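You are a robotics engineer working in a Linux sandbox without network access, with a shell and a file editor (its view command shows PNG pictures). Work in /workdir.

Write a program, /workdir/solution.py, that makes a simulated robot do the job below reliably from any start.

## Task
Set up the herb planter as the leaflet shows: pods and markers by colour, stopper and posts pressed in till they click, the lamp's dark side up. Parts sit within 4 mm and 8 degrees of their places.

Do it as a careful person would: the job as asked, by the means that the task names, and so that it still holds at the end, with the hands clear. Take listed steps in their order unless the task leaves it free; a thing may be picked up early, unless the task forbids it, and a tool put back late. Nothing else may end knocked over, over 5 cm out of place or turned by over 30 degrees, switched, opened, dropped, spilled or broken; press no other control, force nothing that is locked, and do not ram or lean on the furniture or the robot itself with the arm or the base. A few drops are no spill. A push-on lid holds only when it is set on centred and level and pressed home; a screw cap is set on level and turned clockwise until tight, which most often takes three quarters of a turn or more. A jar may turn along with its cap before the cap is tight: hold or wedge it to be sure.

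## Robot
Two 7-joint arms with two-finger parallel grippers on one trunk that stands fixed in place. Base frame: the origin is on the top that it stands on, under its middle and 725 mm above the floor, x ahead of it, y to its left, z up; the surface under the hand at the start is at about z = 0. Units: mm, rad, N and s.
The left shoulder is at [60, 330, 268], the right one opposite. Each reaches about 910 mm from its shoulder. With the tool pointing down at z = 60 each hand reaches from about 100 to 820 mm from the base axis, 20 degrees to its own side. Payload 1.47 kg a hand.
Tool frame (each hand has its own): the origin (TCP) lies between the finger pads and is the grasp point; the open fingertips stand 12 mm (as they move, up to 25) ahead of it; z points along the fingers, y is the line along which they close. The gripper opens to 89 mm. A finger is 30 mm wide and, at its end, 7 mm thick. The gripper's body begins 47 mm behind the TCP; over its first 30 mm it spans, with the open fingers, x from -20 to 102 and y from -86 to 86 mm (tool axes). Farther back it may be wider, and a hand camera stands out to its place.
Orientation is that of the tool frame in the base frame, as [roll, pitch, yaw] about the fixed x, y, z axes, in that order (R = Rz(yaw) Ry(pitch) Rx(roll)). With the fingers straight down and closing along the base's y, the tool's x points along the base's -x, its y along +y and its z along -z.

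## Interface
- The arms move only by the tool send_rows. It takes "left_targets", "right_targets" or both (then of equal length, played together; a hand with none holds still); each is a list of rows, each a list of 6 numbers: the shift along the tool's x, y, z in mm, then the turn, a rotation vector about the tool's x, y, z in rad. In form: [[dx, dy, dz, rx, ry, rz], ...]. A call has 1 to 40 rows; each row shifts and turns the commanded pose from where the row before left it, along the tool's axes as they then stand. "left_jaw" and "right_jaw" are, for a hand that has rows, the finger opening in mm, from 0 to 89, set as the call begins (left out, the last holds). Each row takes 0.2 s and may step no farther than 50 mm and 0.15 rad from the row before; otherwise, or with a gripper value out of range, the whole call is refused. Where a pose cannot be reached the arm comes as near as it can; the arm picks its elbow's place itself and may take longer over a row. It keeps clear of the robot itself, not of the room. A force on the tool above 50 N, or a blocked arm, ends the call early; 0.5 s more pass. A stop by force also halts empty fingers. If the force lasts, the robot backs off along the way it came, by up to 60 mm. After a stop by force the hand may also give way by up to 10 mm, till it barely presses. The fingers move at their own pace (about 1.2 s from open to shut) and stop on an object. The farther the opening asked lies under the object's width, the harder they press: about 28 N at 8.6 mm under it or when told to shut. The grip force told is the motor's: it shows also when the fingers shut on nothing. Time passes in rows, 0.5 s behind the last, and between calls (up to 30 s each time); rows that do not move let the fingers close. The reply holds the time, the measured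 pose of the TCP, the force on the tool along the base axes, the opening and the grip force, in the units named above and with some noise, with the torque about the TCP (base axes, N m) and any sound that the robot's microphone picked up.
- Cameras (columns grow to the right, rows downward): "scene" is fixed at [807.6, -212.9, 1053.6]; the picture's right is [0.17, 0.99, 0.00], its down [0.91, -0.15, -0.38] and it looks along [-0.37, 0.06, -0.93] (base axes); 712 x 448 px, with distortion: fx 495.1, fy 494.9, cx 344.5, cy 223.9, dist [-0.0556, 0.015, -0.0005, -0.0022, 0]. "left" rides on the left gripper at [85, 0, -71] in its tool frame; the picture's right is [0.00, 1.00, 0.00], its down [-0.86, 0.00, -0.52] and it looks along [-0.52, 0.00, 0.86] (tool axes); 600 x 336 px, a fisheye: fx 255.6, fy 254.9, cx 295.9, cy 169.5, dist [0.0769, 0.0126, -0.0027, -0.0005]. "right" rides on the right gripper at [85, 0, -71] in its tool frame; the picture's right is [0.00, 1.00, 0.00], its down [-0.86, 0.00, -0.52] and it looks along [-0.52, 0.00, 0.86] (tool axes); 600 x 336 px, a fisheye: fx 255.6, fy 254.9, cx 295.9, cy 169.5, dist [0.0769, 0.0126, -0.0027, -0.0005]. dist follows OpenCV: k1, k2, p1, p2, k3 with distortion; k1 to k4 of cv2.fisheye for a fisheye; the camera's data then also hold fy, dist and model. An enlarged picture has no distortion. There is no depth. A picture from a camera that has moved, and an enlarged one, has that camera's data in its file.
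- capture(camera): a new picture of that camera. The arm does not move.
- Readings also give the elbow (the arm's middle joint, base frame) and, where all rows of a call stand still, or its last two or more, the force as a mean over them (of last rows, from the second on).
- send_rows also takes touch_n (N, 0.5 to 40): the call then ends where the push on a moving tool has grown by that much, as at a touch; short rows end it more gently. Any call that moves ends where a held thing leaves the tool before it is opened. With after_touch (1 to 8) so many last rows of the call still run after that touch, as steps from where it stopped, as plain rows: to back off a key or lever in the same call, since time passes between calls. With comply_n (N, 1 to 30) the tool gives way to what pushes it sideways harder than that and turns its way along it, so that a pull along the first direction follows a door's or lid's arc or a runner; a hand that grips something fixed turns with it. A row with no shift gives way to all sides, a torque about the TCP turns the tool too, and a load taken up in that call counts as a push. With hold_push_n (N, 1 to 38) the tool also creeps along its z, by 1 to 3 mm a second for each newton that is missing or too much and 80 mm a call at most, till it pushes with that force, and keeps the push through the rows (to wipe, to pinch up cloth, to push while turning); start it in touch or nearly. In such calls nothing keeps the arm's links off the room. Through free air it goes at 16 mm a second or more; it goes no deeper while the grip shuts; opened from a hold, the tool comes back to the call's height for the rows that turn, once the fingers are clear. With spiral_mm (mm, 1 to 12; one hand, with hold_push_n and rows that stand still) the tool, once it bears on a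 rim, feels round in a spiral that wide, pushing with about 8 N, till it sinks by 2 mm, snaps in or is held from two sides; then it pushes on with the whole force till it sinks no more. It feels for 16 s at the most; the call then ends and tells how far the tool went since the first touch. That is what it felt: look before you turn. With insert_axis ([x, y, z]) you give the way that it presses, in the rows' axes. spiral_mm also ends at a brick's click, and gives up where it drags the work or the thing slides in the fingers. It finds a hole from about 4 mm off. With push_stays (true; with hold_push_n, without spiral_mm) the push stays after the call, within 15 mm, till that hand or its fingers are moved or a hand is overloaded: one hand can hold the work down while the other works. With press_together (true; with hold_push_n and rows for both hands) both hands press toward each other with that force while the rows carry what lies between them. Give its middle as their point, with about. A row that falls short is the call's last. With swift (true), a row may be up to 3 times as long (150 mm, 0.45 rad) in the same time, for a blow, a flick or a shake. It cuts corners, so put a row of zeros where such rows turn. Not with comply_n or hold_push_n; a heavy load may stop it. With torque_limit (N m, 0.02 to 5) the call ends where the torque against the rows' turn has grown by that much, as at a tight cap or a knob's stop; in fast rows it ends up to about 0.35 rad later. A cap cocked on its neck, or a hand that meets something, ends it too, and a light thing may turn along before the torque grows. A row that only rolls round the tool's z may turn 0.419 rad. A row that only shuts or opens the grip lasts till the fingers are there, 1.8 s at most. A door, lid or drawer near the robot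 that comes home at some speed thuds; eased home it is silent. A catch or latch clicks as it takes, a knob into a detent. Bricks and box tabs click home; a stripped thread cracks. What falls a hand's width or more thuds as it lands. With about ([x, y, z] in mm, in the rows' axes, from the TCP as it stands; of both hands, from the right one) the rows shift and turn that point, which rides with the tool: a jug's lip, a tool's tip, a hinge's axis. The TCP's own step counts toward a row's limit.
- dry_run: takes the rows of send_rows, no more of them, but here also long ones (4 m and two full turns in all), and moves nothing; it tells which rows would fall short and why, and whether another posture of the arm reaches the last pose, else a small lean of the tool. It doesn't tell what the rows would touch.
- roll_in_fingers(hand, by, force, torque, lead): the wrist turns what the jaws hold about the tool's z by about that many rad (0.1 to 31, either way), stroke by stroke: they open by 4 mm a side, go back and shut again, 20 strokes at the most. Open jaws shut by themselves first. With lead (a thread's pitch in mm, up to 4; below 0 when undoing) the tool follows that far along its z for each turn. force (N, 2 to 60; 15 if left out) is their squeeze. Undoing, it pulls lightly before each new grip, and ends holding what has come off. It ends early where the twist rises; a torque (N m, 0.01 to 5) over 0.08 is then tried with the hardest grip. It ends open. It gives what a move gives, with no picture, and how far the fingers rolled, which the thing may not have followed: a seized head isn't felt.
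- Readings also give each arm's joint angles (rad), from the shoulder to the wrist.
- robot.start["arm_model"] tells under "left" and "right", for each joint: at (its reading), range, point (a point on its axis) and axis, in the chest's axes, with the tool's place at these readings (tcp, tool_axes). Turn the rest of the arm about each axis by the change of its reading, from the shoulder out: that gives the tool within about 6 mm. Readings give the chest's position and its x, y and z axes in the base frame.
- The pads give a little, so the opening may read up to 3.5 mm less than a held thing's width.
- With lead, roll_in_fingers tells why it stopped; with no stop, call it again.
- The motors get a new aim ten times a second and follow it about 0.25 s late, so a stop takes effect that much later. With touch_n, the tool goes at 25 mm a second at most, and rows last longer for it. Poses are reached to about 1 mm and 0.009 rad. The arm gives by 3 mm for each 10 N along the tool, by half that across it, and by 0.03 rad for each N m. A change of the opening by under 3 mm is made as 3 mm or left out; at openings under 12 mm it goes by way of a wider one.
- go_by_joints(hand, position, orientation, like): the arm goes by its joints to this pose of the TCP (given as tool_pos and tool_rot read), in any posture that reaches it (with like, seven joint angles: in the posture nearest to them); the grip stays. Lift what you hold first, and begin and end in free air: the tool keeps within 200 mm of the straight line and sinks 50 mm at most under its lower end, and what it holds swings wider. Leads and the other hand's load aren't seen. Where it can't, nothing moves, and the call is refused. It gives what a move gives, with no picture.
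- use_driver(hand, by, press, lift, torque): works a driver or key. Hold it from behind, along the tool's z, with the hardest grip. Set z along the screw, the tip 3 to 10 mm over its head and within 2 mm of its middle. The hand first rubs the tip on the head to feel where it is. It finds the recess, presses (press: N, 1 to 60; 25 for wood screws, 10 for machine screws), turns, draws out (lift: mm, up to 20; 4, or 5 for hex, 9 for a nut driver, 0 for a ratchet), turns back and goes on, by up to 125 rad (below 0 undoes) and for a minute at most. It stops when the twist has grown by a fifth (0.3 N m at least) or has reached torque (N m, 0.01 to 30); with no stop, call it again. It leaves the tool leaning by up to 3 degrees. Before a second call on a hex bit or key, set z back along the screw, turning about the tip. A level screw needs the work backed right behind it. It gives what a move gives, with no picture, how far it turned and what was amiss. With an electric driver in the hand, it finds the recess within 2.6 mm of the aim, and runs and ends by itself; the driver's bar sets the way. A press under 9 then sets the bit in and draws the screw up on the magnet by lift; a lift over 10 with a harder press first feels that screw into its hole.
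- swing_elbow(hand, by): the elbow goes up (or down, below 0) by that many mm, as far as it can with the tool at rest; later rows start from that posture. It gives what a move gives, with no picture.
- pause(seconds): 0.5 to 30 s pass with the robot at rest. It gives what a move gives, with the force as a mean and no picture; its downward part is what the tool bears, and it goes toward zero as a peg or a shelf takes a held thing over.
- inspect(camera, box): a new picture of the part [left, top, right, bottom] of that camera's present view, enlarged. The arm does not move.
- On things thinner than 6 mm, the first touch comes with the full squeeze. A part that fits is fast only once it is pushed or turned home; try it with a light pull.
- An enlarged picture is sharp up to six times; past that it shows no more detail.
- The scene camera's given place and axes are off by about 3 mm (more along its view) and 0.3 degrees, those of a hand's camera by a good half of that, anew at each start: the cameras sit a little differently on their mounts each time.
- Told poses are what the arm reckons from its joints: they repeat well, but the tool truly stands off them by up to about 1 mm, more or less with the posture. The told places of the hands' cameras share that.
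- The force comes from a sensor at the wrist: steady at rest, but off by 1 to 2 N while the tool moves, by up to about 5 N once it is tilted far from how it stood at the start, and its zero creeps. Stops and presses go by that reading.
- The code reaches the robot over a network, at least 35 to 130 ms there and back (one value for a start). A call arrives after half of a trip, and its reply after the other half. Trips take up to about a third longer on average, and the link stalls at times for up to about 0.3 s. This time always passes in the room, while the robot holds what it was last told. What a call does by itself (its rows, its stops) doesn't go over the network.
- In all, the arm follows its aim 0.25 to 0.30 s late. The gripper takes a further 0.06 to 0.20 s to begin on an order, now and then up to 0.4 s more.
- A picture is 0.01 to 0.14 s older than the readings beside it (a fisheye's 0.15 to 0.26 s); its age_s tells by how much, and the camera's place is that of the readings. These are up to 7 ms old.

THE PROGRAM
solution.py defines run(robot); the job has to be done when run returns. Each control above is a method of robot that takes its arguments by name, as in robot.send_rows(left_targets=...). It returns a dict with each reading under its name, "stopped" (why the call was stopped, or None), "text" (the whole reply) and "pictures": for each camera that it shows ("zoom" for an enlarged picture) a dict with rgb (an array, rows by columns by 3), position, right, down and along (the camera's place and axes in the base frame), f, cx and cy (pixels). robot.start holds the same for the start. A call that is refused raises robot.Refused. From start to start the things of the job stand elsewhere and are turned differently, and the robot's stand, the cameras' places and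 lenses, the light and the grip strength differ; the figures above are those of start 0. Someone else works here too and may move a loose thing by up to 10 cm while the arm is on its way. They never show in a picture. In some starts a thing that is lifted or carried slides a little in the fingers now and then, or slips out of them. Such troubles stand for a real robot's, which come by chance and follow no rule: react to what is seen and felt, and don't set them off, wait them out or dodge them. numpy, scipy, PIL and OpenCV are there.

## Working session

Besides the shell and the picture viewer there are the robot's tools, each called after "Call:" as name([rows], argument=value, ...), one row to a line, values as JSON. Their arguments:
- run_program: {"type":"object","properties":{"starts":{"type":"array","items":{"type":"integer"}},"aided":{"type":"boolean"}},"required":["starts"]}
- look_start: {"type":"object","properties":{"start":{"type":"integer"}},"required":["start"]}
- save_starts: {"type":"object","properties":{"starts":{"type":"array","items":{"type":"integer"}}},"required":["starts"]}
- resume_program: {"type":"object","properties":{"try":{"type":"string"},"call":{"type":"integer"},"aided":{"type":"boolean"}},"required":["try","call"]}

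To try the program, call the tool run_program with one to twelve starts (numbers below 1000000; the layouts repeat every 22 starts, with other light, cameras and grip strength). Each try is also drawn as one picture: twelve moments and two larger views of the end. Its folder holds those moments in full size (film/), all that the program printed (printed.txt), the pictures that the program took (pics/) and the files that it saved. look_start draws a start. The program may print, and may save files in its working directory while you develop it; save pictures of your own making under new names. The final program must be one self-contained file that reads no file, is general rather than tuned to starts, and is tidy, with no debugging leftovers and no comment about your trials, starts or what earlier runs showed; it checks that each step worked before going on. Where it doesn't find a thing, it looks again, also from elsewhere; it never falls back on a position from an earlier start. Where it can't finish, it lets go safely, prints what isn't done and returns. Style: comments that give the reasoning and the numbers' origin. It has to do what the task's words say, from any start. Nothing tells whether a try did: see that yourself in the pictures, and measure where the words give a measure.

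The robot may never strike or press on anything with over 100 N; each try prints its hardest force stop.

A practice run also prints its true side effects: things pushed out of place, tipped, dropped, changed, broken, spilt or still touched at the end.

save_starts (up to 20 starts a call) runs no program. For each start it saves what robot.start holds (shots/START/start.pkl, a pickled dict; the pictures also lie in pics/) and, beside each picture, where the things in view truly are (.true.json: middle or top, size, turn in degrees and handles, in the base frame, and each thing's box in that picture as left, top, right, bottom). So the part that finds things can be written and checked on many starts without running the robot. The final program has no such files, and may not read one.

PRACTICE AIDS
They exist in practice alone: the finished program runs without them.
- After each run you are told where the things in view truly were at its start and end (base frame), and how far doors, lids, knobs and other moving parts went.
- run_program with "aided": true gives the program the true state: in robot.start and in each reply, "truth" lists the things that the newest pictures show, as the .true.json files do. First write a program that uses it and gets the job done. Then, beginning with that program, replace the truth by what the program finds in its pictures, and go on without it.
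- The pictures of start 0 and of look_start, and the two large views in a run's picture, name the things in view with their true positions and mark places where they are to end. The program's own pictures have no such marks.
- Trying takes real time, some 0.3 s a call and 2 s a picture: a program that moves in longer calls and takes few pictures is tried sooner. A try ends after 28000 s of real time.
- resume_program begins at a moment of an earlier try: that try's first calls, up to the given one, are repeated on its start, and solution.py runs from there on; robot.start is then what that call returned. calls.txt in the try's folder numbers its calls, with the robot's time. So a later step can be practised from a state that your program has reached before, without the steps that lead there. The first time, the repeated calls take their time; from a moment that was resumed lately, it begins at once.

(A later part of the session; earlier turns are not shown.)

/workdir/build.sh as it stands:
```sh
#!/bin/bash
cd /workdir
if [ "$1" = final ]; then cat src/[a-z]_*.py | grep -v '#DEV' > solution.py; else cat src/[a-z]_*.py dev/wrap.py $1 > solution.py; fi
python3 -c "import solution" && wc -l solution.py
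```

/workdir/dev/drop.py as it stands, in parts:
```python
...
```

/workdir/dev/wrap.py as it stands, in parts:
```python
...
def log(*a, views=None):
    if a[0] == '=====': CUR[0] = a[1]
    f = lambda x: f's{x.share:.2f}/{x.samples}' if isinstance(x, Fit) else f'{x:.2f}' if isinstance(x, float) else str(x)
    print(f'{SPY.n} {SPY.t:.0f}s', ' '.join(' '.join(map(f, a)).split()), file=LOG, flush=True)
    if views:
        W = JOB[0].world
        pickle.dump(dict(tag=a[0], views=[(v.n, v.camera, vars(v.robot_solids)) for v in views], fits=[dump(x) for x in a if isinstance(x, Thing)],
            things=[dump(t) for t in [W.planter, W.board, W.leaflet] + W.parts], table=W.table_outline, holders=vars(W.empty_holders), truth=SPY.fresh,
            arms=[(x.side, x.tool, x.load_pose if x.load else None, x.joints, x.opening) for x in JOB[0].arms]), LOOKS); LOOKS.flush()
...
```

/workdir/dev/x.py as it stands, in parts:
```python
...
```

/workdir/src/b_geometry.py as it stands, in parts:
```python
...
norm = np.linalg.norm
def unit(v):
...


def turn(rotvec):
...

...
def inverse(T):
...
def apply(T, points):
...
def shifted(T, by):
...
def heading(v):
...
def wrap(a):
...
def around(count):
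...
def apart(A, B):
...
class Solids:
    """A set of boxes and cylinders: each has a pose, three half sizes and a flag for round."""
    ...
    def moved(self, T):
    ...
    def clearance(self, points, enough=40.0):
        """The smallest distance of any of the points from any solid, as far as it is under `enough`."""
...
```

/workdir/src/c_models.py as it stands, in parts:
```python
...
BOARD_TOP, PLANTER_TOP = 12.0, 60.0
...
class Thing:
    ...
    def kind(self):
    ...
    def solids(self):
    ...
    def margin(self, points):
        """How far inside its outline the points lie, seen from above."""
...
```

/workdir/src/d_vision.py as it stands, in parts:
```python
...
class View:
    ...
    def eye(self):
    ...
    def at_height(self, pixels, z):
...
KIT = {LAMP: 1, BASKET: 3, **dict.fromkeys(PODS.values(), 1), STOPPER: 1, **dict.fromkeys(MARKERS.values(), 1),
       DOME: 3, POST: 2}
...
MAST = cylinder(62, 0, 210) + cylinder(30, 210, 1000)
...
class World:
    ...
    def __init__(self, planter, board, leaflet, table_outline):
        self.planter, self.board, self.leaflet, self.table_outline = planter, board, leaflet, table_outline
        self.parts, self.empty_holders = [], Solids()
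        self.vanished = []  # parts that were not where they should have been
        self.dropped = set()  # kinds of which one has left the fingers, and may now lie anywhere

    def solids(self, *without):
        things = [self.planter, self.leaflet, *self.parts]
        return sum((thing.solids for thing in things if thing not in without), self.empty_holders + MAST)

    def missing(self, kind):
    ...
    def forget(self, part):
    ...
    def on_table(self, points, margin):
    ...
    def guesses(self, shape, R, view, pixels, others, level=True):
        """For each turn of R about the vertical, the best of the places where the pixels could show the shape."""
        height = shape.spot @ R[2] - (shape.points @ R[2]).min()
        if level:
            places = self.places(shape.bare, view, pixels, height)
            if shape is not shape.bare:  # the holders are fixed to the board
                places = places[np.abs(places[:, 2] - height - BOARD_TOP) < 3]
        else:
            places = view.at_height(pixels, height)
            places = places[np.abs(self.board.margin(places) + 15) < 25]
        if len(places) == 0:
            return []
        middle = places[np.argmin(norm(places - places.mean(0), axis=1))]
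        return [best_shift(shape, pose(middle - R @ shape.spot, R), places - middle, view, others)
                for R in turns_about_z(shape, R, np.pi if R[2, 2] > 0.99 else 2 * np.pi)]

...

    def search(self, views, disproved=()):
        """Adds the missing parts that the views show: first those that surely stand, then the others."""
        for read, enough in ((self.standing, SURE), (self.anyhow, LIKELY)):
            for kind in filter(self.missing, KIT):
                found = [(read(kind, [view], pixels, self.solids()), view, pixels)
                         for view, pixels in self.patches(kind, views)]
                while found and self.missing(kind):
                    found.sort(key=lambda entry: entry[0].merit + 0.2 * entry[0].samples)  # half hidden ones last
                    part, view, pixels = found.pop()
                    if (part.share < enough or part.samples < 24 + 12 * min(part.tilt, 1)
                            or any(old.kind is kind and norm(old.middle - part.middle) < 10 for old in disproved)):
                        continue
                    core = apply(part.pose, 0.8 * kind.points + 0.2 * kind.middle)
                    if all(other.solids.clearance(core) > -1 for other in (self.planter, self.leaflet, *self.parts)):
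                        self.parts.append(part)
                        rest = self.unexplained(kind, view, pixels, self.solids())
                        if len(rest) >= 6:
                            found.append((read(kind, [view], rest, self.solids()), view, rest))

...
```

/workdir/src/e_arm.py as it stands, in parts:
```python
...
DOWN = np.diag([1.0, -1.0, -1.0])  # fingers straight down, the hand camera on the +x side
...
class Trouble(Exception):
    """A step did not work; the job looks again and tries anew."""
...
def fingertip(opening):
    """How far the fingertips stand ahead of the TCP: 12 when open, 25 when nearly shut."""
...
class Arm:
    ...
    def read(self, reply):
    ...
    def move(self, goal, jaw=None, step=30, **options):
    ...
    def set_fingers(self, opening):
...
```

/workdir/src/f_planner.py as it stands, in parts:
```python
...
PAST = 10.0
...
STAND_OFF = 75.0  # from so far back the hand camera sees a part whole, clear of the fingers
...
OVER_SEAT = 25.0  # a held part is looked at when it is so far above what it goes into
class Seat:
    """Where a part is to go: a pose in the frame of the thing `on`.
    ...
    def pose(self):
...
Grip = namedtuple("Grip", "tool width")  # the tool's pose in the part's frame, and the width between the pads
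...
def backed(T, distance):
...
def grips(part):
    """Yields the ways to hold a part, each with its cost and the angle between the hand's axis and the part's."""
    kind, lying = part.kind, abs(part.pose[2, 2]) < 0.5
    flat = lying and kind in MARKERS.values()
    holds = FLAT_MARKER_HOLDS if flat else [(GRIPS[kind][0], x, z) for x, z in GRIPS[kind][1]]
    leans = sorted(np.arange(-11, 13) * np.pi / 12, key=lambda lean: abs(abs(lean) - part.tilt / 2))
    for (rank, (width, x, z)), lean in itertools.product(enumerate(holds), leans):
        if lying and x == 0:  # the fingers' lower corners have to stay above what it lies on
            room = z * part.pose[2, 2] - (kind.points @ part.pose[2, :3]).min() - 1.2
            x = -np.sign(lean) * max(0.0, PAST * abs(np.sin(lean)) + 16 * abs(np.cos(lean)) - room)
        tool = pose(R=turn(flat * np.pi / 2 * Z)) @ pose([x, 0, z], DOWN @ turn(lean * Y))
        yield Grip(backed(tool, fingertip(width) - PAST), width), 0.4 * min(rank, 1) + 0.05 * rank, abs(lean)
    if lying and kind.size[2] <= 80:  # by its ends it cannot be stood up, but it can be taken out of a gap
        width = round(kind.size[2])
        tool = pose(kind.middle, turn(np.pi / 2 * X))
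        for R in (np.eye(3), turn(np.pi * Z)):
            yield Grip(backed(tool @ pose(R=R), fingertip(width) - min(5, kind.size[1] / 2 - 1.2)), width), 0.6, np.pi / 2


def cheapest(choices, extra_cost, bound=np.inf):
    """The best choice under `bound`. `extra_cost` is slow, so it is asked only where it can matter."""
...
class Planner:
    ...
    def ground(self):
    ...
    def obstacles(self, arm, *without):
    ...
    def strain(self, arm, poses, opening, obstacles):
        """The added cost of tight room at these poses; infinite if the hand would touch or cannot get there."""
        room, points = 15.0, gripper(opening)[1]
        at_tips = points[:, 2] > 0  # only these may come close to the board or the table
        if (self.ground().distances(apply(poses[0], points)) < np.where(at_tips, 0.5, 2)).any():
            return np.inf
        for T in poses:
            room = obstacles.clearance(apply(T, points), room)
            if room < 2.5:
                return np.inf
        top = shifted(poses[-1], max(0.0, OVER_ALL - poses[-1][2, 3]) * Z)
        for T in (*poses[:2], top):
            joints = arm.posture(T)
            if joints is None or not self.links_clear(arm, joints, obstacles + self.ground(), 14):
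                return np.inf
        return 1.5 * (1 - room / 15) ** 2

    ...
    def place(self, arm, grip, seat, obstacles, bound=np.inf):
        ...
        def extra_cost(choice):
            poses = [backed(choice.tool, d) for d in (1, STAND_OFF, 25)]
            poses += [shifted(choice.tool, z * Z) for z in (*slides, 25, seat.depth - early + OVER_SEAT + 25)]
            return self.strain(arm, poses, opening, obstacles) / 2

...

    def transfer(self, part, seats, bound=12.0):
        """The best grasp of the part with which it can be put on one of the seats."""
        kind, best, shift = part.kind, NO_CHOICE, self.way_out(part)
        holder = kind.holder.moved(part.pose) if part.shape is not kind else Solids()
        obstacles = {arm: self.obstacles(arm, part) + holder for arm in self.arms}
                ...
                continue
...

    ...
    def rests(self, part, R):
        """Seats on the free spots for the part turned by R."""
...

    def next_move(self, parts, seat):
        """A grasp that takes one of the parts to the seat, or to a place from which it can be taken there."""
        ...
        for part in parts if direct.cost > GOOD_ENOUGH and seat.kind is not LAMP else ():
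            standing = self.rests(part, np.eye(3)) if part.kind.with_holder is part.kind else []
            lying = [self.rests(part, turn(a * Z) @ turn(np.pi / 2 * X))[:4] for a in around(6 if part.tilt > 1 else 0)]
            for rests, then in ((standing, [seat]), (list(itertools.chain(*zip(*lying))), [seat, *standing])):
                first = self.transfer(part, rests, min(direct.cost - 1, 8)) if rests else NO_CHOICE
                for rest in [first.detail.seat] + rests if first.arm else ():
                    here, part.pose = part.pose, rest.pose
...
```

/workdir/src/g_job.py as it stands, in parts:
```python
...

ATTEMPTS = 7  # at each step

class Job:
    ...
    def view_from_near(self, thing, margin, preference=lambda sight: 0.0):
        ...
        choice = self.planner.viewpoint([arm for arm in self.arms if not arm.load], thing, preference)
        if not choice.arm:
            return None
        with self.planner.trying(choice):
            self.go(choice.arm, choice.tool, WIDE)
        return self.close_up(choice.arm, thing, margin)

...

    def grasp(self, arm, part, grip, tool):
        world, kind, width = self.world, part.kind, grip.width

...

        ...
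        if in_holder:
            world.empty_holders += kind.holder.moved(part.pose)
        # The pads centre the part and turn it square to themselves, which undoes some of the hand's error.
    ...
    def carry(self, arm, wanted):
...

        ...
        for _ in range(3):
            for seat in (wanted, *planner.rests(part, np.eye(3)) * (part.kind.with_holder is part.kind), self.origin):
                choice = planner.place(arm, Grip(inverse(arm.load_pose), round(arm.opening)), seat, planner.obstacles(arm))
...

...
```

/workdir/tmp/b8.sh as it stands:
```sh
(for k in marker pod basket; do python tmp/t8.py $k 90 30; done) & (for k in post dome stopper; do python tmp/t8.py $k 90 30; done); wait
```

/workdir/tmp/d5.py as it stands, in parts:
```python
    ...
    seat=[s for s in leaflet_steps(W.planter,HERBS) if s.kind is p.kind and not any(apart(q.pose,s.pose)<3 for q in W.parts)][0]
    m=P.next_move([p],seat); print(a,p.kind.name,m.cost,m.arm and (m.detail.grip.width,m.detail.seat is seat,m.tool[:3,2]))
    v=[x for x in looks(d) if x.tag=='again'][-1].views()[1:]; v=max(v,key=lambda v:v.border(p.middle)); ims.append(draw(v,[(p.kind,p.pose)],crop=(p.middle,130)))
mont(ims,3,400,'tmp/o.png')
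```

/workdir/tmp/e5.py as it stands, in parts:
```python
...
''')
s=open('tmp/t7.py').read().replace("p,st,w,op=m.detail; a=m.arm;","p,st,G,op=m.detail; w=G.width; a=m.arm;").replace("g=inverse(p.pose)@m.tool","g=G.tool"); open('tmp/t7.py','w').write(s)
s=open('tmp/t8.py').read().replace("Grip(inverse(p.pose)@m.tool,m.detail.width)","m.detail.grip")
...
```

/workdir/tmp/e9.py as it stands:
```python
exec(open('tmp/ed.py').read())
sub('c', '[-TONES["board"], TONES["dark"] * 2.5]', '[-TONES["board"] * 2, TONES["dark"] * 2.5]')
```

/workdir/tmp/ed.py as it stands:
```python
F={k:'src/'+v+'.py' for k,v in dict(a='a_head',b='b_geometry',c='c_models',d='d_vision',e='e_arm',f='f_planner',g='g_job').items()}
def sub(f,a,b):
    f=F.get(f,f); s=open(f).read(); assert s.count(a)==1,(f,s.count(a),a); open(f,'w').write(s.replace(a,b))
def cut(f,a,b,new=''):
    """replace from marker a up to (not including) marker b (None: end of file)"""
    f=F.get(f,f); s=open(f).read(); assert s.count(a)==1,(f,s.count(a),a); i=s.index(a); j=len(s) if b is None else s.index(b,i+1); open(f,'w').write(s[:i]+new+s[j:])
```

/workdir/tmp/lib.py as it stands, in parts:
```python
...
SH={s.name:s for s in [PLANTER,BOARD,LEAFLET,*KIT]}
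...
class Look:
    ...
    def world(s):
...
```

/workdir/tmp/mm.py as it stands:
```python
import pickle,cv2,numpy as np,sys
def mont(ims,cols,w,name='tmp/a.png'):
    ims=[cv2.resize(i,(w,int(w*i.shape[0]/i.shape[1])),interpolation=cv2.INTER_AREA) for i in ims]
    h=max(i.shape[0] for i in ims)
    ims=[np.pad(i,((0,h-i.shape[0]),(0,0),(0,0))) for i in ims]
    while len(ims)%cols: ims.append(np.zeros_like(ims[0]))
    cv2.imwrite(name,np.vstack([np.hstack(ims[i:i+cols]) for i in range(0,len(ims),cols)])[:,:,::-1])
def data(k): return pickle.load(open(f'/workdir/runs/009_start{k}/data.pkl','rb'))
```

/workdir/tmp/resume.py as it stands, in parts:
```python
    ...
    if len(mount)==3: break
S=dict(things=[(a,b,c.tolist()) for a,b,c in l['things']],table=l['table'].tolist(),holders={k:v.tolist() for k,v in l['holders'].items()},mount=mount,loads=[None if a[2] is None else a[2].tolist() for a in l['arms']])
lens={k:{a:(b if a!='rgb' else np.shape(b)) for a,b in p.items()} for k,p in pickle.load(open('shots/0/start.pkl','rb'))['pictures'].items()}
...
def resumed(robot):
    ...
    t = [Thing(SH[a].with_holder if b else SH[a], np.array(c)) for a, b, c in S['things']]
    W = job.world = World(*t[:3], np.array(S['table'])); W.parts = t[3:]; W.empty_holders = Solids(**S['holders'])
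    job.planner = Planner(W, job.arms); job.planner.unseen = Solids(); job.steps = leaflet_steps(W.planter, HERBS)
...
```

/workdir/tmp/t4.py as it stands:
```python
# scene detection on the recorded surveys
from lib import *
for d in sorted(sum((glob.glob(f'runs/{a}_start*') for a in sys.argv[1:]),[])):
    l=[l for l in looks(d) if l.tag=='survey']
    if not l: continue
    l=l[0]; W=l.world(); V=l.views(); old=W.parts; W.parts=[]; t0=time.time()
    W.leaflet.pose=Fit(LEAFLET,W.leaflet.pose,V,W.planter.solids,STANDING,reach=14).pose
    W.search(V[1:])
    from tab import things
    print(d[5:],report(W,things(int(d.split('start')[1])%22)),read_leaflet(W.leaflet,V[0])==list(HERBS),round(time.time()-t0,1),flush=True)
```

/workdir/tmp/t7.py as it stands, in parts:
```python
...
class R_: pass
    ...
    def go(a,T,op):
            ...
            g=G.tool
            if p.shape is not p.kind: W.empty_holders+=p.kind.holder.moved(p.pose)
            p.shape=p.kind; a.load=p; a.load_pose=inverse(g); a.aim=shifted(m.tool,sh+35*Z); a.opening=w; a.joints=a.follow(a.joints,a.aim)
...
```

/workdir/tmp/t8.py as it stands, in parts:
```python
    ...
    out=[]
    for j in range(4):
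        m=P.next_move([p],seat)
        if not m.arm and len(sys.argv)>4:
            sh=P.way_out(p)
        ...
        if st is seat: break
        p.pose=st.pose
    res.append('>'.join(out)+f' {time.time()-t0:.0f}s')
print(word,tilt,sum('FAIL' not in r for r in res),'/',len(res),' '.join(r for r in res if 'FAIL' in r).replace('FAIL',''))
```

```bash
cd /workdir && cat > tmp/e10.py <<'EOF'
exec(open('tmp/ed.py').read())
cut('f', '        at_tips = points[:, 2] > 0', '            if room < 2.5:', '''        leeway = 2.0 * (points[:, 2:] > 0) * Z  # only the fingertips may come close to what is beneath them
        if any(self.ground().clearance(apply(T, points) + leeway, 5) < 2.3 for T in poses[:2]):
            return np.inf
        for T in poses:
            room = obstacles.clearance(apply(T, points) + leeway, room)
''')
sub('f', 'for d in (1, STAND_OFF, 25)]', 'for d in (0, STAND_OFF, 25)]')
sub('f', '    def transfer(', '''    def shove(self, part):
        """A place behind the part for the shut fingers; its detail is a push that takes the part into the open."""
        others, points, choices = self.world.solids(part), apply(part.pose, part.kind.points) - part.middle, []
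        for a, way in itertools.product(around(16), (50, 100, 170)):
            R = turn((heading(self.world.planter.pose[:, 0]) + a) * Z)  # so that two run along the planter
            track = part.middle + np.outer(np.linspace(0, way, 12), R[:, 0])
            if others.clearance(track, 30) < part.kind.size.min() / 2 - 3 or not self.world.on_table(track, 100)[-1]:
                continue
            cost = (60 - others.clearance(points + track[-1], 60)) / 20 + way / 200
            behind = (points @ R[:, 0]).min() - 22  # half a finger's width, and some room
            for arm, aside, yaw in itertools.product(self.arms, (0, -9, 9), around(4)):
                T = pose(part.middle + R @ [behind, aside, -1], R @ turn(yaw * Z) @ DOWN)
                choices.append(self.choice(arm, T, cost + abs(aside) / 30, way * R[:, 0]))

        def extra_cost(choice):
            poses = [shifted(choice.tool, share * choice.detail + z * Z)
                     for z in (0, 50) for share in (0, 1, 0.2, 0.4, 0.6, 0.8)]
            return self.strain(choice.arm, poses, 0, self.obstacles(choice.arm, part)) / 2

        return cheapest(choices, extra_cost)

    def transfer(''')
sub('g', '''            if not choice.arm:
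                raise Trouble(f"no way to take the {seat.kind.name} to its place")
''', '''            if not choice.arm:
                if part.shape is part.kind:
                    self.shove(part)
                raise Trouble(f"the {seat.kind.name} cannot be taken from where it was found")
''')
sub('g', '    def grasp(', '''    def shove(self, part):
        """Pushes a part out of a gap with the shut fingers. It may turn or roll, so it has to be sought anew."""
        choice = self.planner.shove(part)
        log('shove', choice.cost, choice.detail)  #DEV
        if choice.arm:
            arm = choice.arm
            self.planner.failed.append(choice)  # should it be needed again, it has not worked
            self.go(arm, shifted(choice.tool, STAND_OFF * Z), 0)
            arm.set_fingers(0)
            if not arm.move(choice.tool, touch_n=5)["stopped"]:
                arm.move(shifted(choice.tool, choice.detail), touch_n=5)
                part.pose = shifted(part.pose, arm.tool[:3, 3] - choice.tool[:3, 3])
                self.world.forget(part)
                arm.move(shifted(arm.aim, -6 * unit(choice.detail)))
            arm.move(shifted(arm.aim, STAND_OFF * Z), step=20)

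    def grasp(''')
sub('g', 'ATTEMPTS = 7', 'ATTEMPTS = 9')
s=open('tmp/d5.py').read().replace("m.tool[:3,2]))","m.tool[:3,2]))\n    if not m.arm: t0=time.time(); c=P.shove(p); print('  shove',c.cost,c.detail,time.time()-t0)"); open('tmp/d5.py','w').write(s)
s=open('tmp/t8.py').read().replace("for j in range(4):","for j in range(6):").replace("        if not m.arm and len(sys.argv)>4:","""        if not m.arm and j<3:
            c=P.shove(p)
            if c.arm:
                p.pose=shifted(p.pose,c.detail); z=apply(p.pose,p.kind.points); p.pose=shifted(p.pose,(BOARD_TOP*(W.board.margin(z).max()>0)-z[:,2].min())*Z); out.append('s'); continue
        if not m.arm and len(sys.argv)>4:"""); open('tmp/t8.py','w').write(s)
EOF
python tmp/e10.py; ./build.sh;  python tmp/d5.py 021_120 021_121 021_122 021_124 021_125 021_126; bash tmp/b8.sh
```

```text
1992 solution.py
021_120 purple pod inf None
  shove inf None 0.21158051490783691
021_121 post inf None
  shove inf None 0.2581005096435547
021_122 purple pod inf None
  shove inf None 0.17233061790466309
021_124 green marker inf None
  shove inf None 0.3056025505065918
021_125 green marker inf None
  shove inf None 0.4199254512786865
021_126 green marker inf None
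  shove inf None 0.7528073787689209
marker 90.0 20 / 30 (L6 room 60) 3s (L20 room 24) 1s (L4 room 22) 1s (L18 room 42) 1s (L3 room 12) 4s (L19 room 18) 1s (L20 room 3) 1s (L4 room 6) 1s (L6 room 11) 1s (L5 room 7) 1s
post 90.0 27 / 30 (L10 room 11) 1s (L0 room 10) 7s (L15 room 23) 1s
dome 90.0 30 / 30 
pod 90.0 21 / 30 (L10 room 5) 3s (L0 room 2) 3s (L1 room 5) 3s (L12 room 5) 3s (L19 room 5) 3s (L1 room 5) 3s (L0 room 2) 3s (L2 room 5) 3s (L7 room 1) 2s
stopper 90.0 15 / 30 (L10 room 4) 1s (L11 room 3) 1s (L13 room 10) 2s (L0 room 3) 2s (L15 room 4) 1s (L6 room 15) 2s (L10 room 6) 2s (L20 room 12) 2s (L0 room 5) 2s (L0 room 6) 1s (L1 room 11) 2s (L15 room 17) 2s (L7 room 16) 2s (L14 room 6) 2s (L8 room 5) 2s
basket 90.0 26 / 30 (L13 room 2) 2s (L11 room 2) 3s (L0 room 2) 2s (L18 room 60) 1s
```

```bash
cd /workdir && sed -i 's/R @ \[behind, aside, -1\]/R @ [behind, aside, fingertip(0) - 1]/' src/f_planner.py; ./build.sh;  python tmp/d5.py 021_120 021_121 021_122 021_124 021_125 021_126 | grep shove; bash tmp/b8.sh
```

```text
1992 solution.py
  shove 3.4562264154273836 [-46.68 -17.9    0.  ] 0.1914515495300293
  shove 3.885592796130757 [ 1.39 49.98  0.  ] 0.21870040893554688
  shove 2.725618323425418 [-35.32  35.39   0.  ] 0.10601234436035156
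  shove 3.380251708948325 [  0.41 100.     0.  ] 0.1655106544494629
  shove 3.613979949390218 [35.59 35.12  0.  ] 0.5286355018615723
  shove 1.1968662843396323 [70.48 70.94  0.  ] 0.09622573852539062
marker 90.0 21 / 30 s>s>s>(L6 room 60) 9s s>(L20 room 5) 1s (L4 room 22) 1s s>(L3 room -3) 5s (L19 room 18) 1s s>s>s>(L20 room 60) 9s (L4 room 6) 1s s>(L6 room -6) 2s s>(L5 room -6) 2s
post 90.0 28 / 30 s>s>s>(L0 room 5) 15s s>s>(L15 room 60) 7s
dome 90.0 30 / 30 
pod 90.0 23 / 30 (L10 room 5) 3s s>s>s>(L0 room 2) 10s s>(L12 room 5) 6s (L19 room 5) 3s (L1 room 5) 3s s>(L2 room 5) 6s (L7 room 1) 2s
stopper 90.0 26 / 30 (L13 room 10) 2s (L0 room 3) 2s s>(L6 room -4) 3s (L20 room 12) 2s
basket 90.0 27 / 30 s>(L13 room 1) 4s s>s>s>(L11 room 2) 11s (L18 room 60) 1s
```

```bash
cd /workdir && cat > tmp/e11.py <<'EOF'
exec(open('tmp/ed.py').read())
sub('f', 'cost = (60 - others.clearance(points + track[-1], 60)) / 20 + way / 200', 'cost = (80 - others.clearance(track[-1] + np.outer([20, 50, 80], Z), 80)) / 15 + way / 200')
sub('f', '''            standing = self.rests(part, np.eye(3)) if part.kind.with_holder is part.kind else []
''', '''            standing = self.stands(part)
''')
sub('f', '    def next_move(', '''    def stands(self, part):
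        """Seats other than on the planter where the part can be left upright."""
        if part.kind.with_holder is part.kind:
            return self.rests(part, np.eye(3))
        return [seat for seat in self.world.empty_holders if seat.kind.size[2] == part.kind.size[2]]

    def next_move(''')
sub('d', 'self.parts, self.empty_holders = [], Solids()', 'self.parts, self.empty_holders = [], []')
sub('d', '''        return sum((thing.solids for thing in things if thing not in without), self.empty_holders + MAST)
''', '''        holders = sum((seat.kind.holder.moved(seat.pose) for seat in self.empty_holders), MAST)
        return sum((thing.solids for thing in things if thing not in without), holders)
''')
sub('g', 'world.empty_holders += kind.holder.moved(part.pose)', 'world.empty_holders.append(self.origin)')
sub('g', '(wanted, *planner.rests(part, np.eye(3)) * (part.kind.with_holder is part.kind), self.origin)', '(wanted, *planner.stands(part), self.origin)')
for f in ('tmp/t7.py','tmp/t8.py'):
    s=open(f).read().replace("W.empty_holders+=p.kind.holder.moved(p.pose)","W.empty_holders.append(Seat(p.kind,W.board,inverse(W.board.pose)@p.pose,20.))"); open(f,'w').write(s)
s=open('dev/wrap.py').read().replace("holders=vars(W.empty_holders)","holders=[(h.kind.name, h.local, h.depth) for h in W.empty_holders]"); open('dev/wrap.py','w').write(s)
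s=open('tmp/resume.py').read().replace("holders={k:v.tolist() for k,v in l['holders'].items()}","holders=[(a,b.tolist(),c) for a,b,c in l['holders']] if isinstance(l['holders'],list) else []").replace("W.empty_holders = Solids(**S['holders'])","W.empty_holders = [Seat(SH[a], W.board, np.array(b), c) for a, b, c in S['holders']]"); open('tmp/resume.py','w').write(s)
EOF
python tmp/e11.py; grep -n "holders" tmp/lib.py
```

```text
100:        t=[undump(x) for x in s.L['things']]; W=World(*t[:3],s.L['table']); W.parts=t[3:]; W.empty_holders=Solids(**s.L['holders']); return W
```

```bash
cd /workdir && cat > tmp/e12.py <<'EOF'
exec(open('tmp/ed.py').read())
sub('f', '''        return [seat for seat in self.world.empty_holders if seat.kind.size[2] == part.kind.size[2]]
''', '''        return [seat for seat in self.world.empty_holders if np.array_equal(seat.kind.size, part.kind.size)
                and all(apart(other.pose, seat.pose) > 8 for other in self.world.parts)]
''')
s=open('tmp/lib.py').read().replace("W.empty_holders=Solids(**s.L['holders'])","W.empty_holders=[Seat(next(k for k in KIT if k.name==a),W.board,b,c) for a,b,c in s.L['holders']] if isinstance(s.L['holders'],list) else []"); open('tmp/lib.py','w').write(s)
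s=open('tmp/t8.py').read().replace("        p.pose=st.pose\n","        p.pose=st.pose\n        if st.depth: p.shape=p.kind.with_holder\n"); open('tmp/t8.py','w').write(s)
EOF
python tmp/e12.py; ./build.sh;  python tmp/d5.py 021_120 021_121 021_122 021_124 021_125 021_126 | grep shove; bash tmp/b8.sh; (python tmp/t8.py stopper 180 12 & python tmp/t8.py pod 180 12; wait)
```

```text
2000 solution.py
  shove 5.311635526794112 [ 17.9  -46.68   0.  ] 0.3099668025970459
  shove 4.658943718468553 [ 2.78 99.96  0.  ] 0.2379472255706787
  shove 2.8834421515047794 [-35.32  35.39   0.  ] 0.10218667984008789
  shove 4.316451037830556 [  0.41 100.     0.  ] 0.10337519645690918
  shove 4.634862481556978 [35.59 35.12  0.  ] 0.672260046005249
  shove 1.625744486602374 [70.48 70.94  0.  ] 0.13493108749389648
marker 90.0 22 / 30 s>s>s>(L6 room 60) 10s s>(L20 room 5) 1s (L4 room 22) 1s s>(L3 room -6) 6s (L19 room 18) 2s (L4 room 6) 1s s>(L6 room -6) 2s s>(L5 room -6) 2s
post 90.0 28 / 30 s>s>s>(L0 room 9) 22s s>s>s>(L15 room 60) 11s
dome 90.0 30 / 30 
pod 90.0 23 / 30 (L10 room 5) 3s s>s>s>(L0 room 2) 10s s>(L12 room 4) 6s (L19 room 5) 3s (L1 room 5) 3s s>(L2 room 5) 7s (L7 room 1) 3s
stopper 90.0 26 / 30 (L13 room 10) 2s (L0 room 3) 2s s>(L6 room -4) 3s (L20 room 12) 2s
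basket 90.0 27 / 30 s>(L13 room 1) 4s s>s>s>(L11 room 2) 13s (L18 room 60) 2s
stopper 180.0 0 / 12 s>s>(L10 room 5) 3s s>(L11 room 58) 2s s>s>s>(L2 room -1) 4s s>(L8 room 7) 2s (L15 room 9) 1s s>s>(L17 room 60) 4s s>(L15 room 60) 3s s>s>s>(L15 room 60) 3s s>(L7 room 1) 2s (L14 room 9) 1s s>s>(L5 room 60) 4s (L8 room 1) 1s
pod 180.0 5 / 12 s>s>s>(L10 room 26) 11s s>s>(L6 room 60) 15s s>s>s>(L7 room 26) 15s s>s>s>(L20 room 5) 82s s>(L3 room -3) 5s s>s>s>(L7 room 8) 9s s>s>s>(L9 room 60) 22s
```

```bash
cd /workdir && cat > tmp/e13.py <<'EOF'
exec(open('tmp/ed.py').read())
cut('f', '    for (rank, (width, x, z)), lean in', '    if lying and kind.size[2] <= 80', '''    floor = (kind.points @ part.pose[2, :3]).min() + 1.2
    for (rank, (width, x, z)), lean in itertools.product(enumerate(holds), leans):
        tool = backed(pose([x, 0, z], DOWN @ turn(lean * Y)), fingertip(width) - PAST)
        if part.tilt > 1:  # the hold moves up till the fingertips' corners clear what the part rests on
            up = turn(-np.sign(lean) * part.tilt * Y) @ Z
            corners = apply(tool, [[side, 0, fingertip(width)] for side in (-16, 16)])
            tool = shifted(tool, max(0.0, floor - (corners @ up).min()) * up)
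        yield Grip(pose(R=turn(flat * np.pi / 2 * Z)) @ tool, width), 0.4 * min(rank, 1) + 0.05 * rank, abs(lean)
''')
sub('f', '''                for rest in [first.detail.seat]''', '''                if first.arm and part.tilt > 2.2:  # from upside down, lying anyhow is a step ahead
                    return first
                for rest in [first.detail.seat]''')
EOF
python tmp/e13.py; ./build.sh; (python tmp/t8.py stopper 180 12 & python tmp/t8.py pod 180 12; wait); (python tmp/t8.py dome 180 12 & python tmp/t8.py basket 180 12; wait); bash tmp/b8.sh | cut -c1-30
```

```text
2004 solution.py
stopper 180.0 0 / 12 s>s>(L10 room 5) 6s s>(L11 room 58) 4s s>s>s>(L2 room -1) 10s s>(L8 room 7) 5s (L15 room 9) 2s s>s>(L17 room 60) 10s s>(L15 room 60) 9s s>s>s>(L15 room 60) 11s s>(L7 room 1) 4s (L14 room 9) 2s s>s>(L5 room 60) 8s (L8 room 1) 1s
pod 180.0 10 / 12 s>(L3 room -3) 9s s>s>s>(L7 room 8) 15s
dome 180.0 10 / 12 (L5 room 4) 2s s>(L3 room 3) 6s
basket 180.0 9 / 12 s>s>s>(L10 room 1) 11s s>s>s>(L6 room 3) 12s (L10 room 3) 2s
marker 90.0 22 / 30 s>s>s>(L6 
post 90.0 28 / 30 s>s>s>(L0 ro
dome 90.0 30 / 30 
pod 90.0 23 / 30 (L10 room 5) 
stopper 90.0 26 / 30 (L13 room
basket 90.0 27 / 30 s>(L13 roo
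```

```bash
cd /workdir && (python tmp/t7.py 0 1 2 3 4 5 6 7 8 9 10 & python tmp/t7.py 11 12 13 14 15 16 17 18 19 20 21; wait) | sed -E 's/ [LR]( [LR])+//g' | cut -c1-220; (echo "WORDS=dict(marker=.5,post=.7,stopper=.6,dome=.15,pod=.15,basket=.1,lamp=.5)"; cat dev/drop.py) > dev/x.py; ./build.sh dev/x.py
```

```text
11 6.4
0 j R[basket 2.9 30/60] 9.9
12 8.0
1 9.3
13 L[basket 2.3 30/30] j L[basket 3.8 45/45] j L[basket 3.2 45/45] 14.3
2[basket 3.5 47/45] 10.7
3 6.2
14 8.2
4 5.6
15 7.7
5 5.1
16 6.9
6 7.2
7 6.9
17[basket 2.7 45/45][dome 1.3 15/15 shift] 14.5
8 6.6
    left [567.54  18.47  69.98] [307.06   4.24  59.54]
      up 70:20/51/0.5 105:37/51/0.5 140:40/51/0.4 175:40/51/0.4 210:40/51/0.3 245:40/51/0.3 280:40/51/0.3 315:40/51/0.3 350:40/51/0.3 385:40/51/0.3 420:40/51/0.4 455:40/51/0.5
      down 
18 L[basket 2.2 30/30] j L[basket 3.0 45/45] NOROUTEload[basket 2.9 30/60] j 16.1
19[basket 2.8 30/60] 8.1
9 j R[basket 3.0 30/60] 23.2
20 6.1
10 9.2
21 8.9
2027 solution.py
```

Call:
run_program(starts=[120,121,122,124,125,126], aided=true)

```text
start 120: the program ran to its end; ended at 63 s after 58 calls; force stops 0; side effects: none; picture: runs/022_start120/film.png
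truly, at the start (base frame, mm): herb planter middle [535.0, 12.0, 42.0], turned 89.0 degrees; seed basket middle [488.0, -322.0, 34.0], turned 129.0 degrees; green seed pod middle [460.0, -221.0, 36.0], turned 89.0 degrees; seedling dome middle [658.0, 304.0, 31.0], turned 55.0 degrees; green herb marker middle [409.0, 315.0, 52.0], turned 89.0 degrees; seed basket middle [335.0, -373.0, 22.0], turned 166.0 degrees; purple seed pod middle [484.0, 201.0, 36.0], turned 87.0 degrees; seedling dome middle [649.0, 77.0, 31.0], turned -75.0 degrees; purple herb marker middle [533.0, 312.0, 52.0], turned 89.0 degrees; seed basket middle [626.0, -124.0, 34.0], turned -102.0 degrees; red seed pod middle [563.0, -198.0, 36.0], turned 26.0 degrees; seedling dome middle [611.0, 217.0, 31.0], turned -90.0 degrees; red herb marker middle [471.0, 314.0, 52.0], turned 89.0 degrees; grow lamp middle [416.0, 15.0, 59.0], turned 89.0 degrees; filler stopper middle [437.0, 265.0, 22.0], turned 89.0 degrees; lamp post middle [381.0, -164.0, 79.0], turned 89.0 degrees
truly, at the end (base frame, mm): herb planter middle [535.0, 12.0, 42.0], turned 89.0 degrees; seed basket middle [488.0, -322.0, 34.0], turned 129.0 degrees; green seed pod middle [460.0, -221.0, 36.0], turned 89.0 degrees; seedling dome middle [658.0, 304.0, 31.0], turned 55.0 degrees; green herb marker middle [409.0, 315.0, 52.0], turned 89.0 degrees; seed basket middle [335.0, -373.0, 22.0], turned 166.0 degrees; purple seed pod middle [484.0, 201.0, 36.0], turned 87.0 degrees; seedling dome middle [649.0, 77.0, 31.0], turned -75.0 degrees; purple herb marker middle [533.0, 312.0, 52.0], turned 89.0 degrees; seed basket middle [626.0, -124.0, 34.0], turned -102.0 degrees; red seed pod middle [563.0, -198.0, 36.0], turned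 26.0 degrees; seedling dome middle [611.0, 217.0, 31.0], turned -90.0 degrees; red herb marker middle [471.0, 314.0, 52.0], turned 89.0 degrees; grow lamp middle [416.0, 15.0, 59.0], turned 89.0 degrees; filler stopper middle [437.0, 265.0, 22.0], turned 89.0 degrees; lamp post middle [381.0, -164.0, 79.0], turned 89.0 degrees

start 121: the program ran to its end; ended at 62 s after 52 calls; force stops 0; side effects: none; picture: runs/022_start121/film.png
truly, at the start (base frame, mm): herb planter middle [530.0, 64.0, 42.0], turned 88.0 degrees; seed basket middle [507.0, -246.0, 34.0], turned -158.0 degrees; green seed pod middle [475.0, -164.0, 36.0], turned -93.0 degrees; seedling dome middle [639.0, 83.0, 31.0], turned 131.0 degrees; green herb marker middle [405.0, 367.0, 52.0], turned 88.0 degrees; seed basket middle [404.0, -290.0, 28.0], turned -173.0 degrees; purple seed pod middle [483.0, 279.0, 36.0], turned 23.0 degrees; seedling dome middle [650.0, 185.0, 31.0], turned -151.0 degrees; purple herb marker middle [529.0, 364.0, 52.0], turned 88.0 degrees; seed basket middle [378.0, -167.0, 34.0], turned 88.0 degrees; red seed pod middle [558.0, -174.0, 36.0], turned -164.0 degrees; seedling dome middle [671.0, 358.0, 27.0], turned 70.0 degrees; red herb marker middle [467.0, 366.0, 52.0], turned 88.0 degrees; grow lamp middle [410.0, 67.0, 59.0], turned 88.0 degrees; filler stopper middle [432.0, 317.0, 22.0], turned 88.0 degrees; lamp post middle [375.0, -112.0, 79.0], turned 88.0 degrees
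truly, at the end (base frame, mm): herb planter middle [530.0, 64.0, 42.0], turned 88.0 degrees; seed basket middle [507.0, -246.0, 34.0], turned -158.0 degrees; green seed pod middle [475.0, -164.0, 36.0], turned -93.0 degrees; seedling dome middle [639.0, 83.0, 31.0], turned 131.0 degrees; green herb marker middle [405.0, 367.0, 52.0], turned 88.0 degrees; seed basket middle [404.0, -290.0, 28.0], turned -173.0 degrees; purple seed pod middle [483.0, 279.0, 36.0], turned 23.0 degrees; seedling dome middle [650.0, 185.0, 31.0], turned -151.0 degrees; purple herb marker middle [529.0, 364.0, 52.0], turned 88.0 degrees; seed basket middle [378.0, -167.0, 34.0], turned 88.0 degrees; red seed pod middle [558.0, -174.0, 36.0], turned -164.0 degrees; seedling dome middle [671.0, 358.0, 27.0], turned 70.0 degrees; red herb marker middle [467.0, 366.0, 52.0], turned 88.0 degrees; grow lamp middle [410.0, 67.0, 59.0], turned 88.0 degrees; filler stopper middle [432.0, 317.0, 22.0], turned 88.0 degrees; lamp post middle [375.0, -112.0, 79.0], turned 88.0 degrees

start 122: the program ran to its end; ended at 59 s after 55 calls; force stops 0; side effects: none; picture: runs/022_start122/film.png
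truly, at the start (base frame, mm): herb planter middle [540.0, -69.0, 42.0], turned 135.0 degrees; seed basket middle [676.0, -368.0, 34.0], turned -22.0 degrees; green seed pod middle [656.0, -257.0, 36.0], turned 69.0 degrees; seedling dome middle [567.0, 60.0, 31.0], turned 65.0 degrees; green herb marker middle [233.0, 48.0, 52.0], turned 135.0 degrees; seed basket middle [791.0, -389.0, 22.0], turned -162.0 degrees; purple seed pod middle [349.0, 23.0, 36.0], turned 135.0 degrees; seedling dome middle [407.0, 91.0, 31.0], turned 57.0 degrees; purple herb marker middle [320.0, 136.0, 52.0], turned 135.0 degrees; seed basket middle [605.0, -337.0, 34.0], turned 135.0 degrees; red seed pod middle [740.0, -231.0, 36.0], turned -84.0 degrees; seedling dome middle [484.0, 128.0, 31.0], turned 147.0 degrees; red herb marker middle [277.0, 92.0, 52.0], turned 135.0 degrees; grow lamp middle [456.0, -154.0, 59.0], turned 135.0 degrees; filler stopper middle [289.0, 33.0, 22.0], turned 135.0 degrees; lamp post middle [562.0, -302.0, 79.0], turned 135.0 degrees
truly, at the end (base frame, mm): herb planter middle [540.0, -69.0, 42.0], turned 135.0 degrees; seed basket middle [676.0, -368.0, 34.0], turned -22.0 degrees; green seed pod middle [656.0, -257.0, 36.0], turned 69.0 degrees; seedling dome middle [567.0, 60.0, 31.0], turned 65.0 degrees; green herb marker middle [233.0, 48.0, 52.0], turned 135.0 degrees; seed basket middle [791.0, -389.0, 22.0], turned -162.0 degrees; purple seed pod middle [349.0, 23.0, 36.0], turned 135.0 degrees; seedling dome middle [407.0, 91.0, 31.0], turned 57.0 degrees; purple herb marker middle [320.0, 136.0, 52.0], turned 135.0 degrees; seed basket middle [605.0, -337.0, 34.0], turned 135.0 degrees; red seed pod middle [740.0, -231.0, 36.0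], turned -84.0 degrees; seedling dome middle [484.0, 128.0, 31.0], turned 147.0 degrees; red herb marker middle [277.0, 92.0, 52.0], turned 135.0 degrees; grow lamp middle [456.0, -154.0, 59.0], turned 135.0 degrees; filler stopper middle [289.0, 33.0, 22.0], turned 135.0 degrees; lamp post middle [562.0, -302.0, 79.0], turned 135.0 degrees

start 124: the program ran to its end; ended at 62 s after 53 calls; force stops 0; side effects: none; picture: runs/022_start124/film.png
truly, at the start (base frame, mm): herb planter middle [530.0, -150.0, 42.0], turned 90.0 degrees; seed basket middle [462.0, -511.0, 28.0], turned -146.0 degrees; green seed pod middle [460.0, -385.0, 36.0], turned 90.0 degrees; seedling dome middle [660.0, 194.0, 25.0], turned 90.0 degrees; green herb marker middle [396.0, 150.0, 52.0], turned 90.0 degrees; seed basket middle [344.0, -512.0, 27.0], turned 146.0 degrees; purple seed pod middle [480.0, 42.0, 36.0], turned 68.0 degrees; seedling dome middle [636.0, 28.0, 31.0], turned -64.0 degrees; purple herb marker middle [520.0, 150.0, 52.0], turned 90.0 degrees; seed basket middle [405.0, -392.0, 34.0], turned 97.0 degrees; red seed pod middle [588.0, -388.0, 36.0], turned -79.0 degrees; seedling dome middle [667.0, -165.0, 26.0], turned 26.0 degrees; red herb marker middle [458.0, 150.0, 52.0], turned 90.0 degrees; grow lamp middle [410.0, -150.0, 59.0], turned 90.0 degrees; filler stopper middle [425.0, 100.0, 22.0], turned 90.0 degrees; lamp post middle [380.0, -330.0, 79.0], turned 90.0 degrees
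truly, at the end (base frame, mm): herb planter middle [530.0, -150.0, 42.0], turned 90.0 degrees; seed basket middle [462.0, -511.0, 28.0], turned -146.0 degrees; green seed pod middle [460.0, -385.0, 36.0], turned 90.0 degrees; seedling dome middle [660.0, 194.0, 25.0], turned 90.0 degrees; green herb marker middle [396.0, 150.0, 52.0], turned 90.0 degrees; seed basket middle [344.0, -512.0, 27.0], turned 146.0 degrees; purple seed pod middle [480.0, 42.0, 36.0], turned 68.0 degrees; seedling dome middle [636.0, 28.0, 31.0], turned -64.0 degrees; purple herb marker middle [520.0, 150.0, 52.0], turned 90.0 degrees; seed basket middle [405.0, -392.0, 34.0], turned 97.0 degrees; red seed pod middle [588.0, -388.0, 36.0], turned -79.0 degrees; seedling dome middle [667.0, -165.0, 26.0], turned 26.0 degrees; red herb marker middle [458.0, 150.0, 52.0], turned 90.0 degrees; grow lamp middle [410.0, -150.0, 59.0], turned 90.0 degrees; filler stopper middle [425.0, 100.0, 22.0], turned 90.0 degrees; lamp post middle [380.0, -330.0, 79.0], turned 90.0 degrees

start 125: the program ran to its end; ended at 64 s after 53 calls; force stops 0; side effects: none; picture: runs/022_start125/film.png
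truly, at the start (base frame, mm): herb planter middle [552.0, -156.0, 42.0], turned 135.0 degrees; seed basket middle [643.0, -454.0, 34.0], turned -25.0 degrees; green seed pod middle [653.0, -371.0, 36.0], turned -164.0 degrees; seedling dome middle [648.0, -61.0, 26.0], turned -61.0 degrees; green herb marker middle [245.0, -38.0, 52.0], turned 135.0 degrees; seed basket middle [734.0, -511.0, 22.0], turned -105.0 degrees; purple seed pod middle [382.0, -31.0, 36.0], turned -24.0 degrees; seedling dome middle [404.0, 117.0, 31.0], turned -74.0 degrees; purple herb marker middle [332.0, 49.0, 52.0], turned 135.0 degrees; seed basket middle [696.0, -139.0, 34.0], turned -163.0 degrees; red seed pod middle [759.0, -243.0, 36.0], turned -109.0 degrees; seedling dome middle [434.0, 13.0, 31.0], turned 150.0 degrees; red herb marker middle [288.0, 6.0, 52.0], turned 135.0 degrees; grow lamp middle [467.0, -240.0, 59.0], turned 135.0 degrees; filler stopper middle [301.0, -53.0, 22.0], turned 135.0 degrees; lamp post middle [573.0, -389.0, 79.0], turned 135.0 degrees
truly, at the end (base frame, mm): herb planter middle [552.0, -156.0, 42.0], turned 135.0 degrees; seed basket middle [643.0, -454.0, 34.0], turned -25.0 degrees; green seed pod middle [653.0, -371.0, 36.0], turned -164.0 degrees; seedling dome middle [648.0, -61.0, 26.0], turned -61.0 degrees; green herb marker middle [245.0, -38.0, 52.0], turned 135.0 degrees; seed basket middle [734.0, -511.0, 22.0], turned -105.0 degrees; purple seed pod middle [382.0, -31.0, 36.0], turned -24.0 degrees; seedling dome middle [404.0, 117.0, 31.0], turned -74.0 degrees; purple herb marker middle [332.0, 49.0, 52.0], turned 135.0 degrees; seed basket middle [696.0, -139.0, 34.0], turned -163.0 degrees; red seed pod middle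 [759.0, -243.0, 36.0], turned -109.0 degrees; seedling dome middle [434.0, 13.0, 31.0], turned 150.0 degrees; red herb marker middle [288.0, 6.0, 52.0], turned 135.0 degrees; grow lamp middle [467.0, -240.0, 59.0], turned 135.0 degrees; filler stopper middle [301.0, -53.0, 22.0], turned 135.0 degrees; lamp post middle [573.0, -389.0, 79.0], turned 135.0 degrees

start 126: the program ran to its end; ended at 60 s after 52 calls; force stops 0; side effects: none; picture: runs/022_start126/film.png
truly, at the start (base frame, mm): herb planter middle [530.0, -50.0, 42.0], turned 90.0 degrees; seed basket middle [501.0, -425.0, 22.0], turned -159.0 degrees; green seed pod middle [460.0, -285.0, 36.0], turned 90.0 degrees; seedling dome middle [335.0, 244.0, 26.0], turned -146.0 degrees; green herb marker middle [396.0, 250.0, 52.0], turned 90.0 degrees; seed basket middle [424.0, -406.0, 28.0], turned -40.0 degrees; purple seed pod middle [497.0, 180.0, 36.0], turned 69.0 degrees; seedling dome middle [644.0, 222.0, 31.0], turned 155.0 degrees; purple herb marker middle [520.0, 250.0, 52.0], turned 90.0 degrees; seed basket middle [373.0, -302.0, 34.0], turned 64.0 degrees; red seed pod middle [571.0, -318.0, 36.0], turned -41.0 degrees; seedling dome middle [626.0, -69.0, 31.0], turned -2.0 degrees; red herb marker middle [458.0, 250.0, 52.0], turned 90.0 degrees; grow lamp middle [410.0, -50.0, 59.0], turned 90.0 degrees; filler stopper middle [425.0, 200.0, 22.0], turned 90.0 degrees; lamp post middle [380.0, -230.0, 79.0], turned 90.0 degrees
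truly, at the end (base frame, mm): herb planter middle [530.0, -50.0, 42.0], turned 90.0 degrees; seed basket middle [501.0, -425.0, 22.0], turned -159.0 degrees; green seed pod middle [460.0, -285.0, 36.0], turned 90.0 degrees; seedling dome middle [335.0, 244.0, 26.0], turned -146.0 degrees; green herb marker middle [396.0, 250.0, 52.0], turned 90.0 degrees; seed basket middle [424.0, -406.0, 28.0], turned -40.0 degrees; purple seed pod middle [497.0, 180.0, 36.0], turned 69.0 degrees; seedling dome middle [644.0, 222.0, 31.0], turned 155.0 degrees; purple herb marker middle [520.0, 250.0, 52.0], turned 90.0 degrees; seed basket middle [373.0, -302.0, 34.0], turned 64.0 degrees; red seed pod middle [571.0, -318.0, 36.0], turned -41.0 degrees; seedling dome middle [626.0, -69.0, 31.0], turned -2.0 degrees; red herb marker middle [458.0, 250.0, 52.0], turned 90.0 degrees; grow lamp middle [410.0, -50.0, 59.0], turned 90.0 degrees; filler stopper middle [425.0, 200.0, 22.0], turned 90.0 degrees; lamp post middle [380.0, -230.0, 79.0], turned 90.0 degrees
```

```bash
cd /workdir && grep CRASH runs/022_start120/log.txt | tail -c 600; grep -A22 'def why' tmp/lib.py | cut -c1-200
```

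```text
~~~^^^^^^^^^^^^ File "solution.py", line 1910, in insist step(*arguments) ~~~~^^^^^^^^^^^^ File "solution.py", line 1565, in survey world.search(tiles) ~~~~~~~~~~~~^^^^^^^ File "solution.py", line 744, in search found = [(read(kind, [view], pixels, self.solids()), view, pixels) ~~~~^^^^^^^^^^^^^^^^^^^^^^^^^^^^^^^^^^^^^ File "solution.py", line 704, in standing return best_fit(shape, self.guesses(shape, np.eye(3), views[0], pixels, others), views, others, STANDING) File "solution.py", line 543, in best_fit return max(fits, key=lambda fit: fit.merit) ValueError: max() iterable argument is empty
def why(P,a,T,op):
    pts=gripper(round(max(op,a.opening)))[1]
    if a.load: pts=np.vstack([pts,apply(a.load_pose,a.load.kind.points)])
    S=P.obstacles(a)+P.ground(); S2=S.only(norm(S.poses[:,:2,3]-a.shoulder[:2],axis=1)>1)
    for nm,sh in (('up',a.shaft(a.aim,a.joints)),('down',a.shaft(T,a.posture(T)))):
        print('     ',nm,' '.join(f'{s.tool[2,3]:.0f}:{S.clearance(apply(s.tool,pts)):.0f}/{S2.clearance(a.links(s.joints),99)-48:.0f}/{s.joints[1]:.1f}' for s in sh))
def looks(d):
    """yields the logged looks of a run folder, with Views rebuilt"""
    import os
    calls=[l.split() for l in open(d+'/calls.log')]
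    ns=[int(c[0]) for c in calls if c[2]=='inspect']; fs=sorted(glob.glob(d+'/pics/*zoom.png'),key=lambda f:int(os.path.basename(f).split('_')[0]))
    pic=dict(zip(ns,fs)); f=open(d+'/looks.pkl','rb'); out=[]
    while True:
        try: out.append(Look(pickle.load(f),pic))
        except EOFError: return out
SH={s.name:s for s in [PLANTER,BOARD,LEAFLET,*KIT]}
def undump(t): return Thing(SH[t[0]].with_holder if t[1] else SH[t[0]],t[2])
class Look:
    def __init__(s,L,pic): s.L,s.pic,s.tag,s.n=L,pic,L['tag'],L['views'][0][0]; s.fits=[undump(t) for t in L['fits']]; s.truth=L['truth']
    def views(s):
        out=[]
        for n,cam,rs in s.L['views']:
            v=View(loadpic(s.pic[n]),np.eye(4),Solids(**rs)); v.camera=cam; out.append(v)
```

```bash
cd /workdir && cat > tmp/e14.py <<'EOF'
exec(open('tmp/ed.py').read())
sub('d', '''        if level:
            places = self.places(shape.bare, view, pixels, height)
            if shape is not shape.bare:  # the holders are fixed to the board
                places = places[np.abs(places[:, 2] - height - BOARD_TOP) < 3]
''', '''        if shape is not shape.bare:
            places = view.at_height(pixels, BOARD_TOP + height)
        elif level:
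            places = self.places(shape, view, pixels, height)
''')
cut('d', '                    if (part.share < enough', '                        self.parts.append(part)', '''                    seen_before = any(old.kind is kind and norm(old.middle - part.middle) < 10 for old in disproved)
                    if part.share > enough and not seen_before and self.plausible(part):
''')
sub('d', '    def search(', '''    def plausible(self, part):
        """Enough of a found part has to show, its holder has to be on the board, and it has to have room."""
        core = apply(part.pose, 0.8 * part.kind.points + 0.2 * part.kind.middle)
        return (part.samples >= 24 + 12 * min(part.tilt, 1)
                and (part.shape is part.kind or self.board.margin(part.middle) > 0)
                and all(other.solids.clearance(core) > -1 for other in (self.planter, self.leaflet, *self.parts)))

    def search(''')
sub('f', 'for T in (*poses[:2], top):', 'for T in (*poses[:3], top):')
sub('f', '''            poses = [backed(choice.tool, d) for d in (0, STAND_OFF, 25)]
            poses += [shifted(choice.tool, z * Z) for z in (*slides, 25, seat.depth - early + OVER_SEAT + 25)]
''', '''            over = shifted(choice.tool, (seat.depth - early + OVER_SEAT) * Z)
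            poses = [choice.tool, over, backed(choice.tool, STAND_OFF), backed(choice.tool, 25),
                     *[shifted(choice.tool, z * Z) for z in (*slides, 25)], shifted(over, 25 * Z)]
''')
EOF
python tmp/e14.py; python tmp/t7.py 18 & python tmp/t4.py 021 | cut -c1-150; wait; ./build.sh dev/x.py
```

```text
18 L[basket 2.2 30/30] j L[basket 3.0 45/45] R L[basket 3.2 30/60] L L L L L j R L L R R L L L L 20.3
021_start120 extra post [200. 115.  79.] t0.0 s0.83/93 True 22.3
021_start121 dome e3 tilt 33/23 s0.88/70; extra post [200. 115.  79.] t0.0 s0.83/92 True 12.4
021_start122 extra post [200. 115.  79.] t0.0 s0.87/91 True 13.6
021_start124 dome e2 tilt 25/16 s0.78/70; extra post [200. 115.  79.] t0.0 s0.80/91 True 23.2
021_start125 extra post [200. 114.  79.] t0.0 s0.77/91 True 18.4
021_start126 dome e24 tilt 64/20 s0.82/49; stopper e1 tilt 16/0 s0.84/45; extra post [197. 113.  79.] t0.0 s0.86/70 True 19.8
2032 solution.py
```

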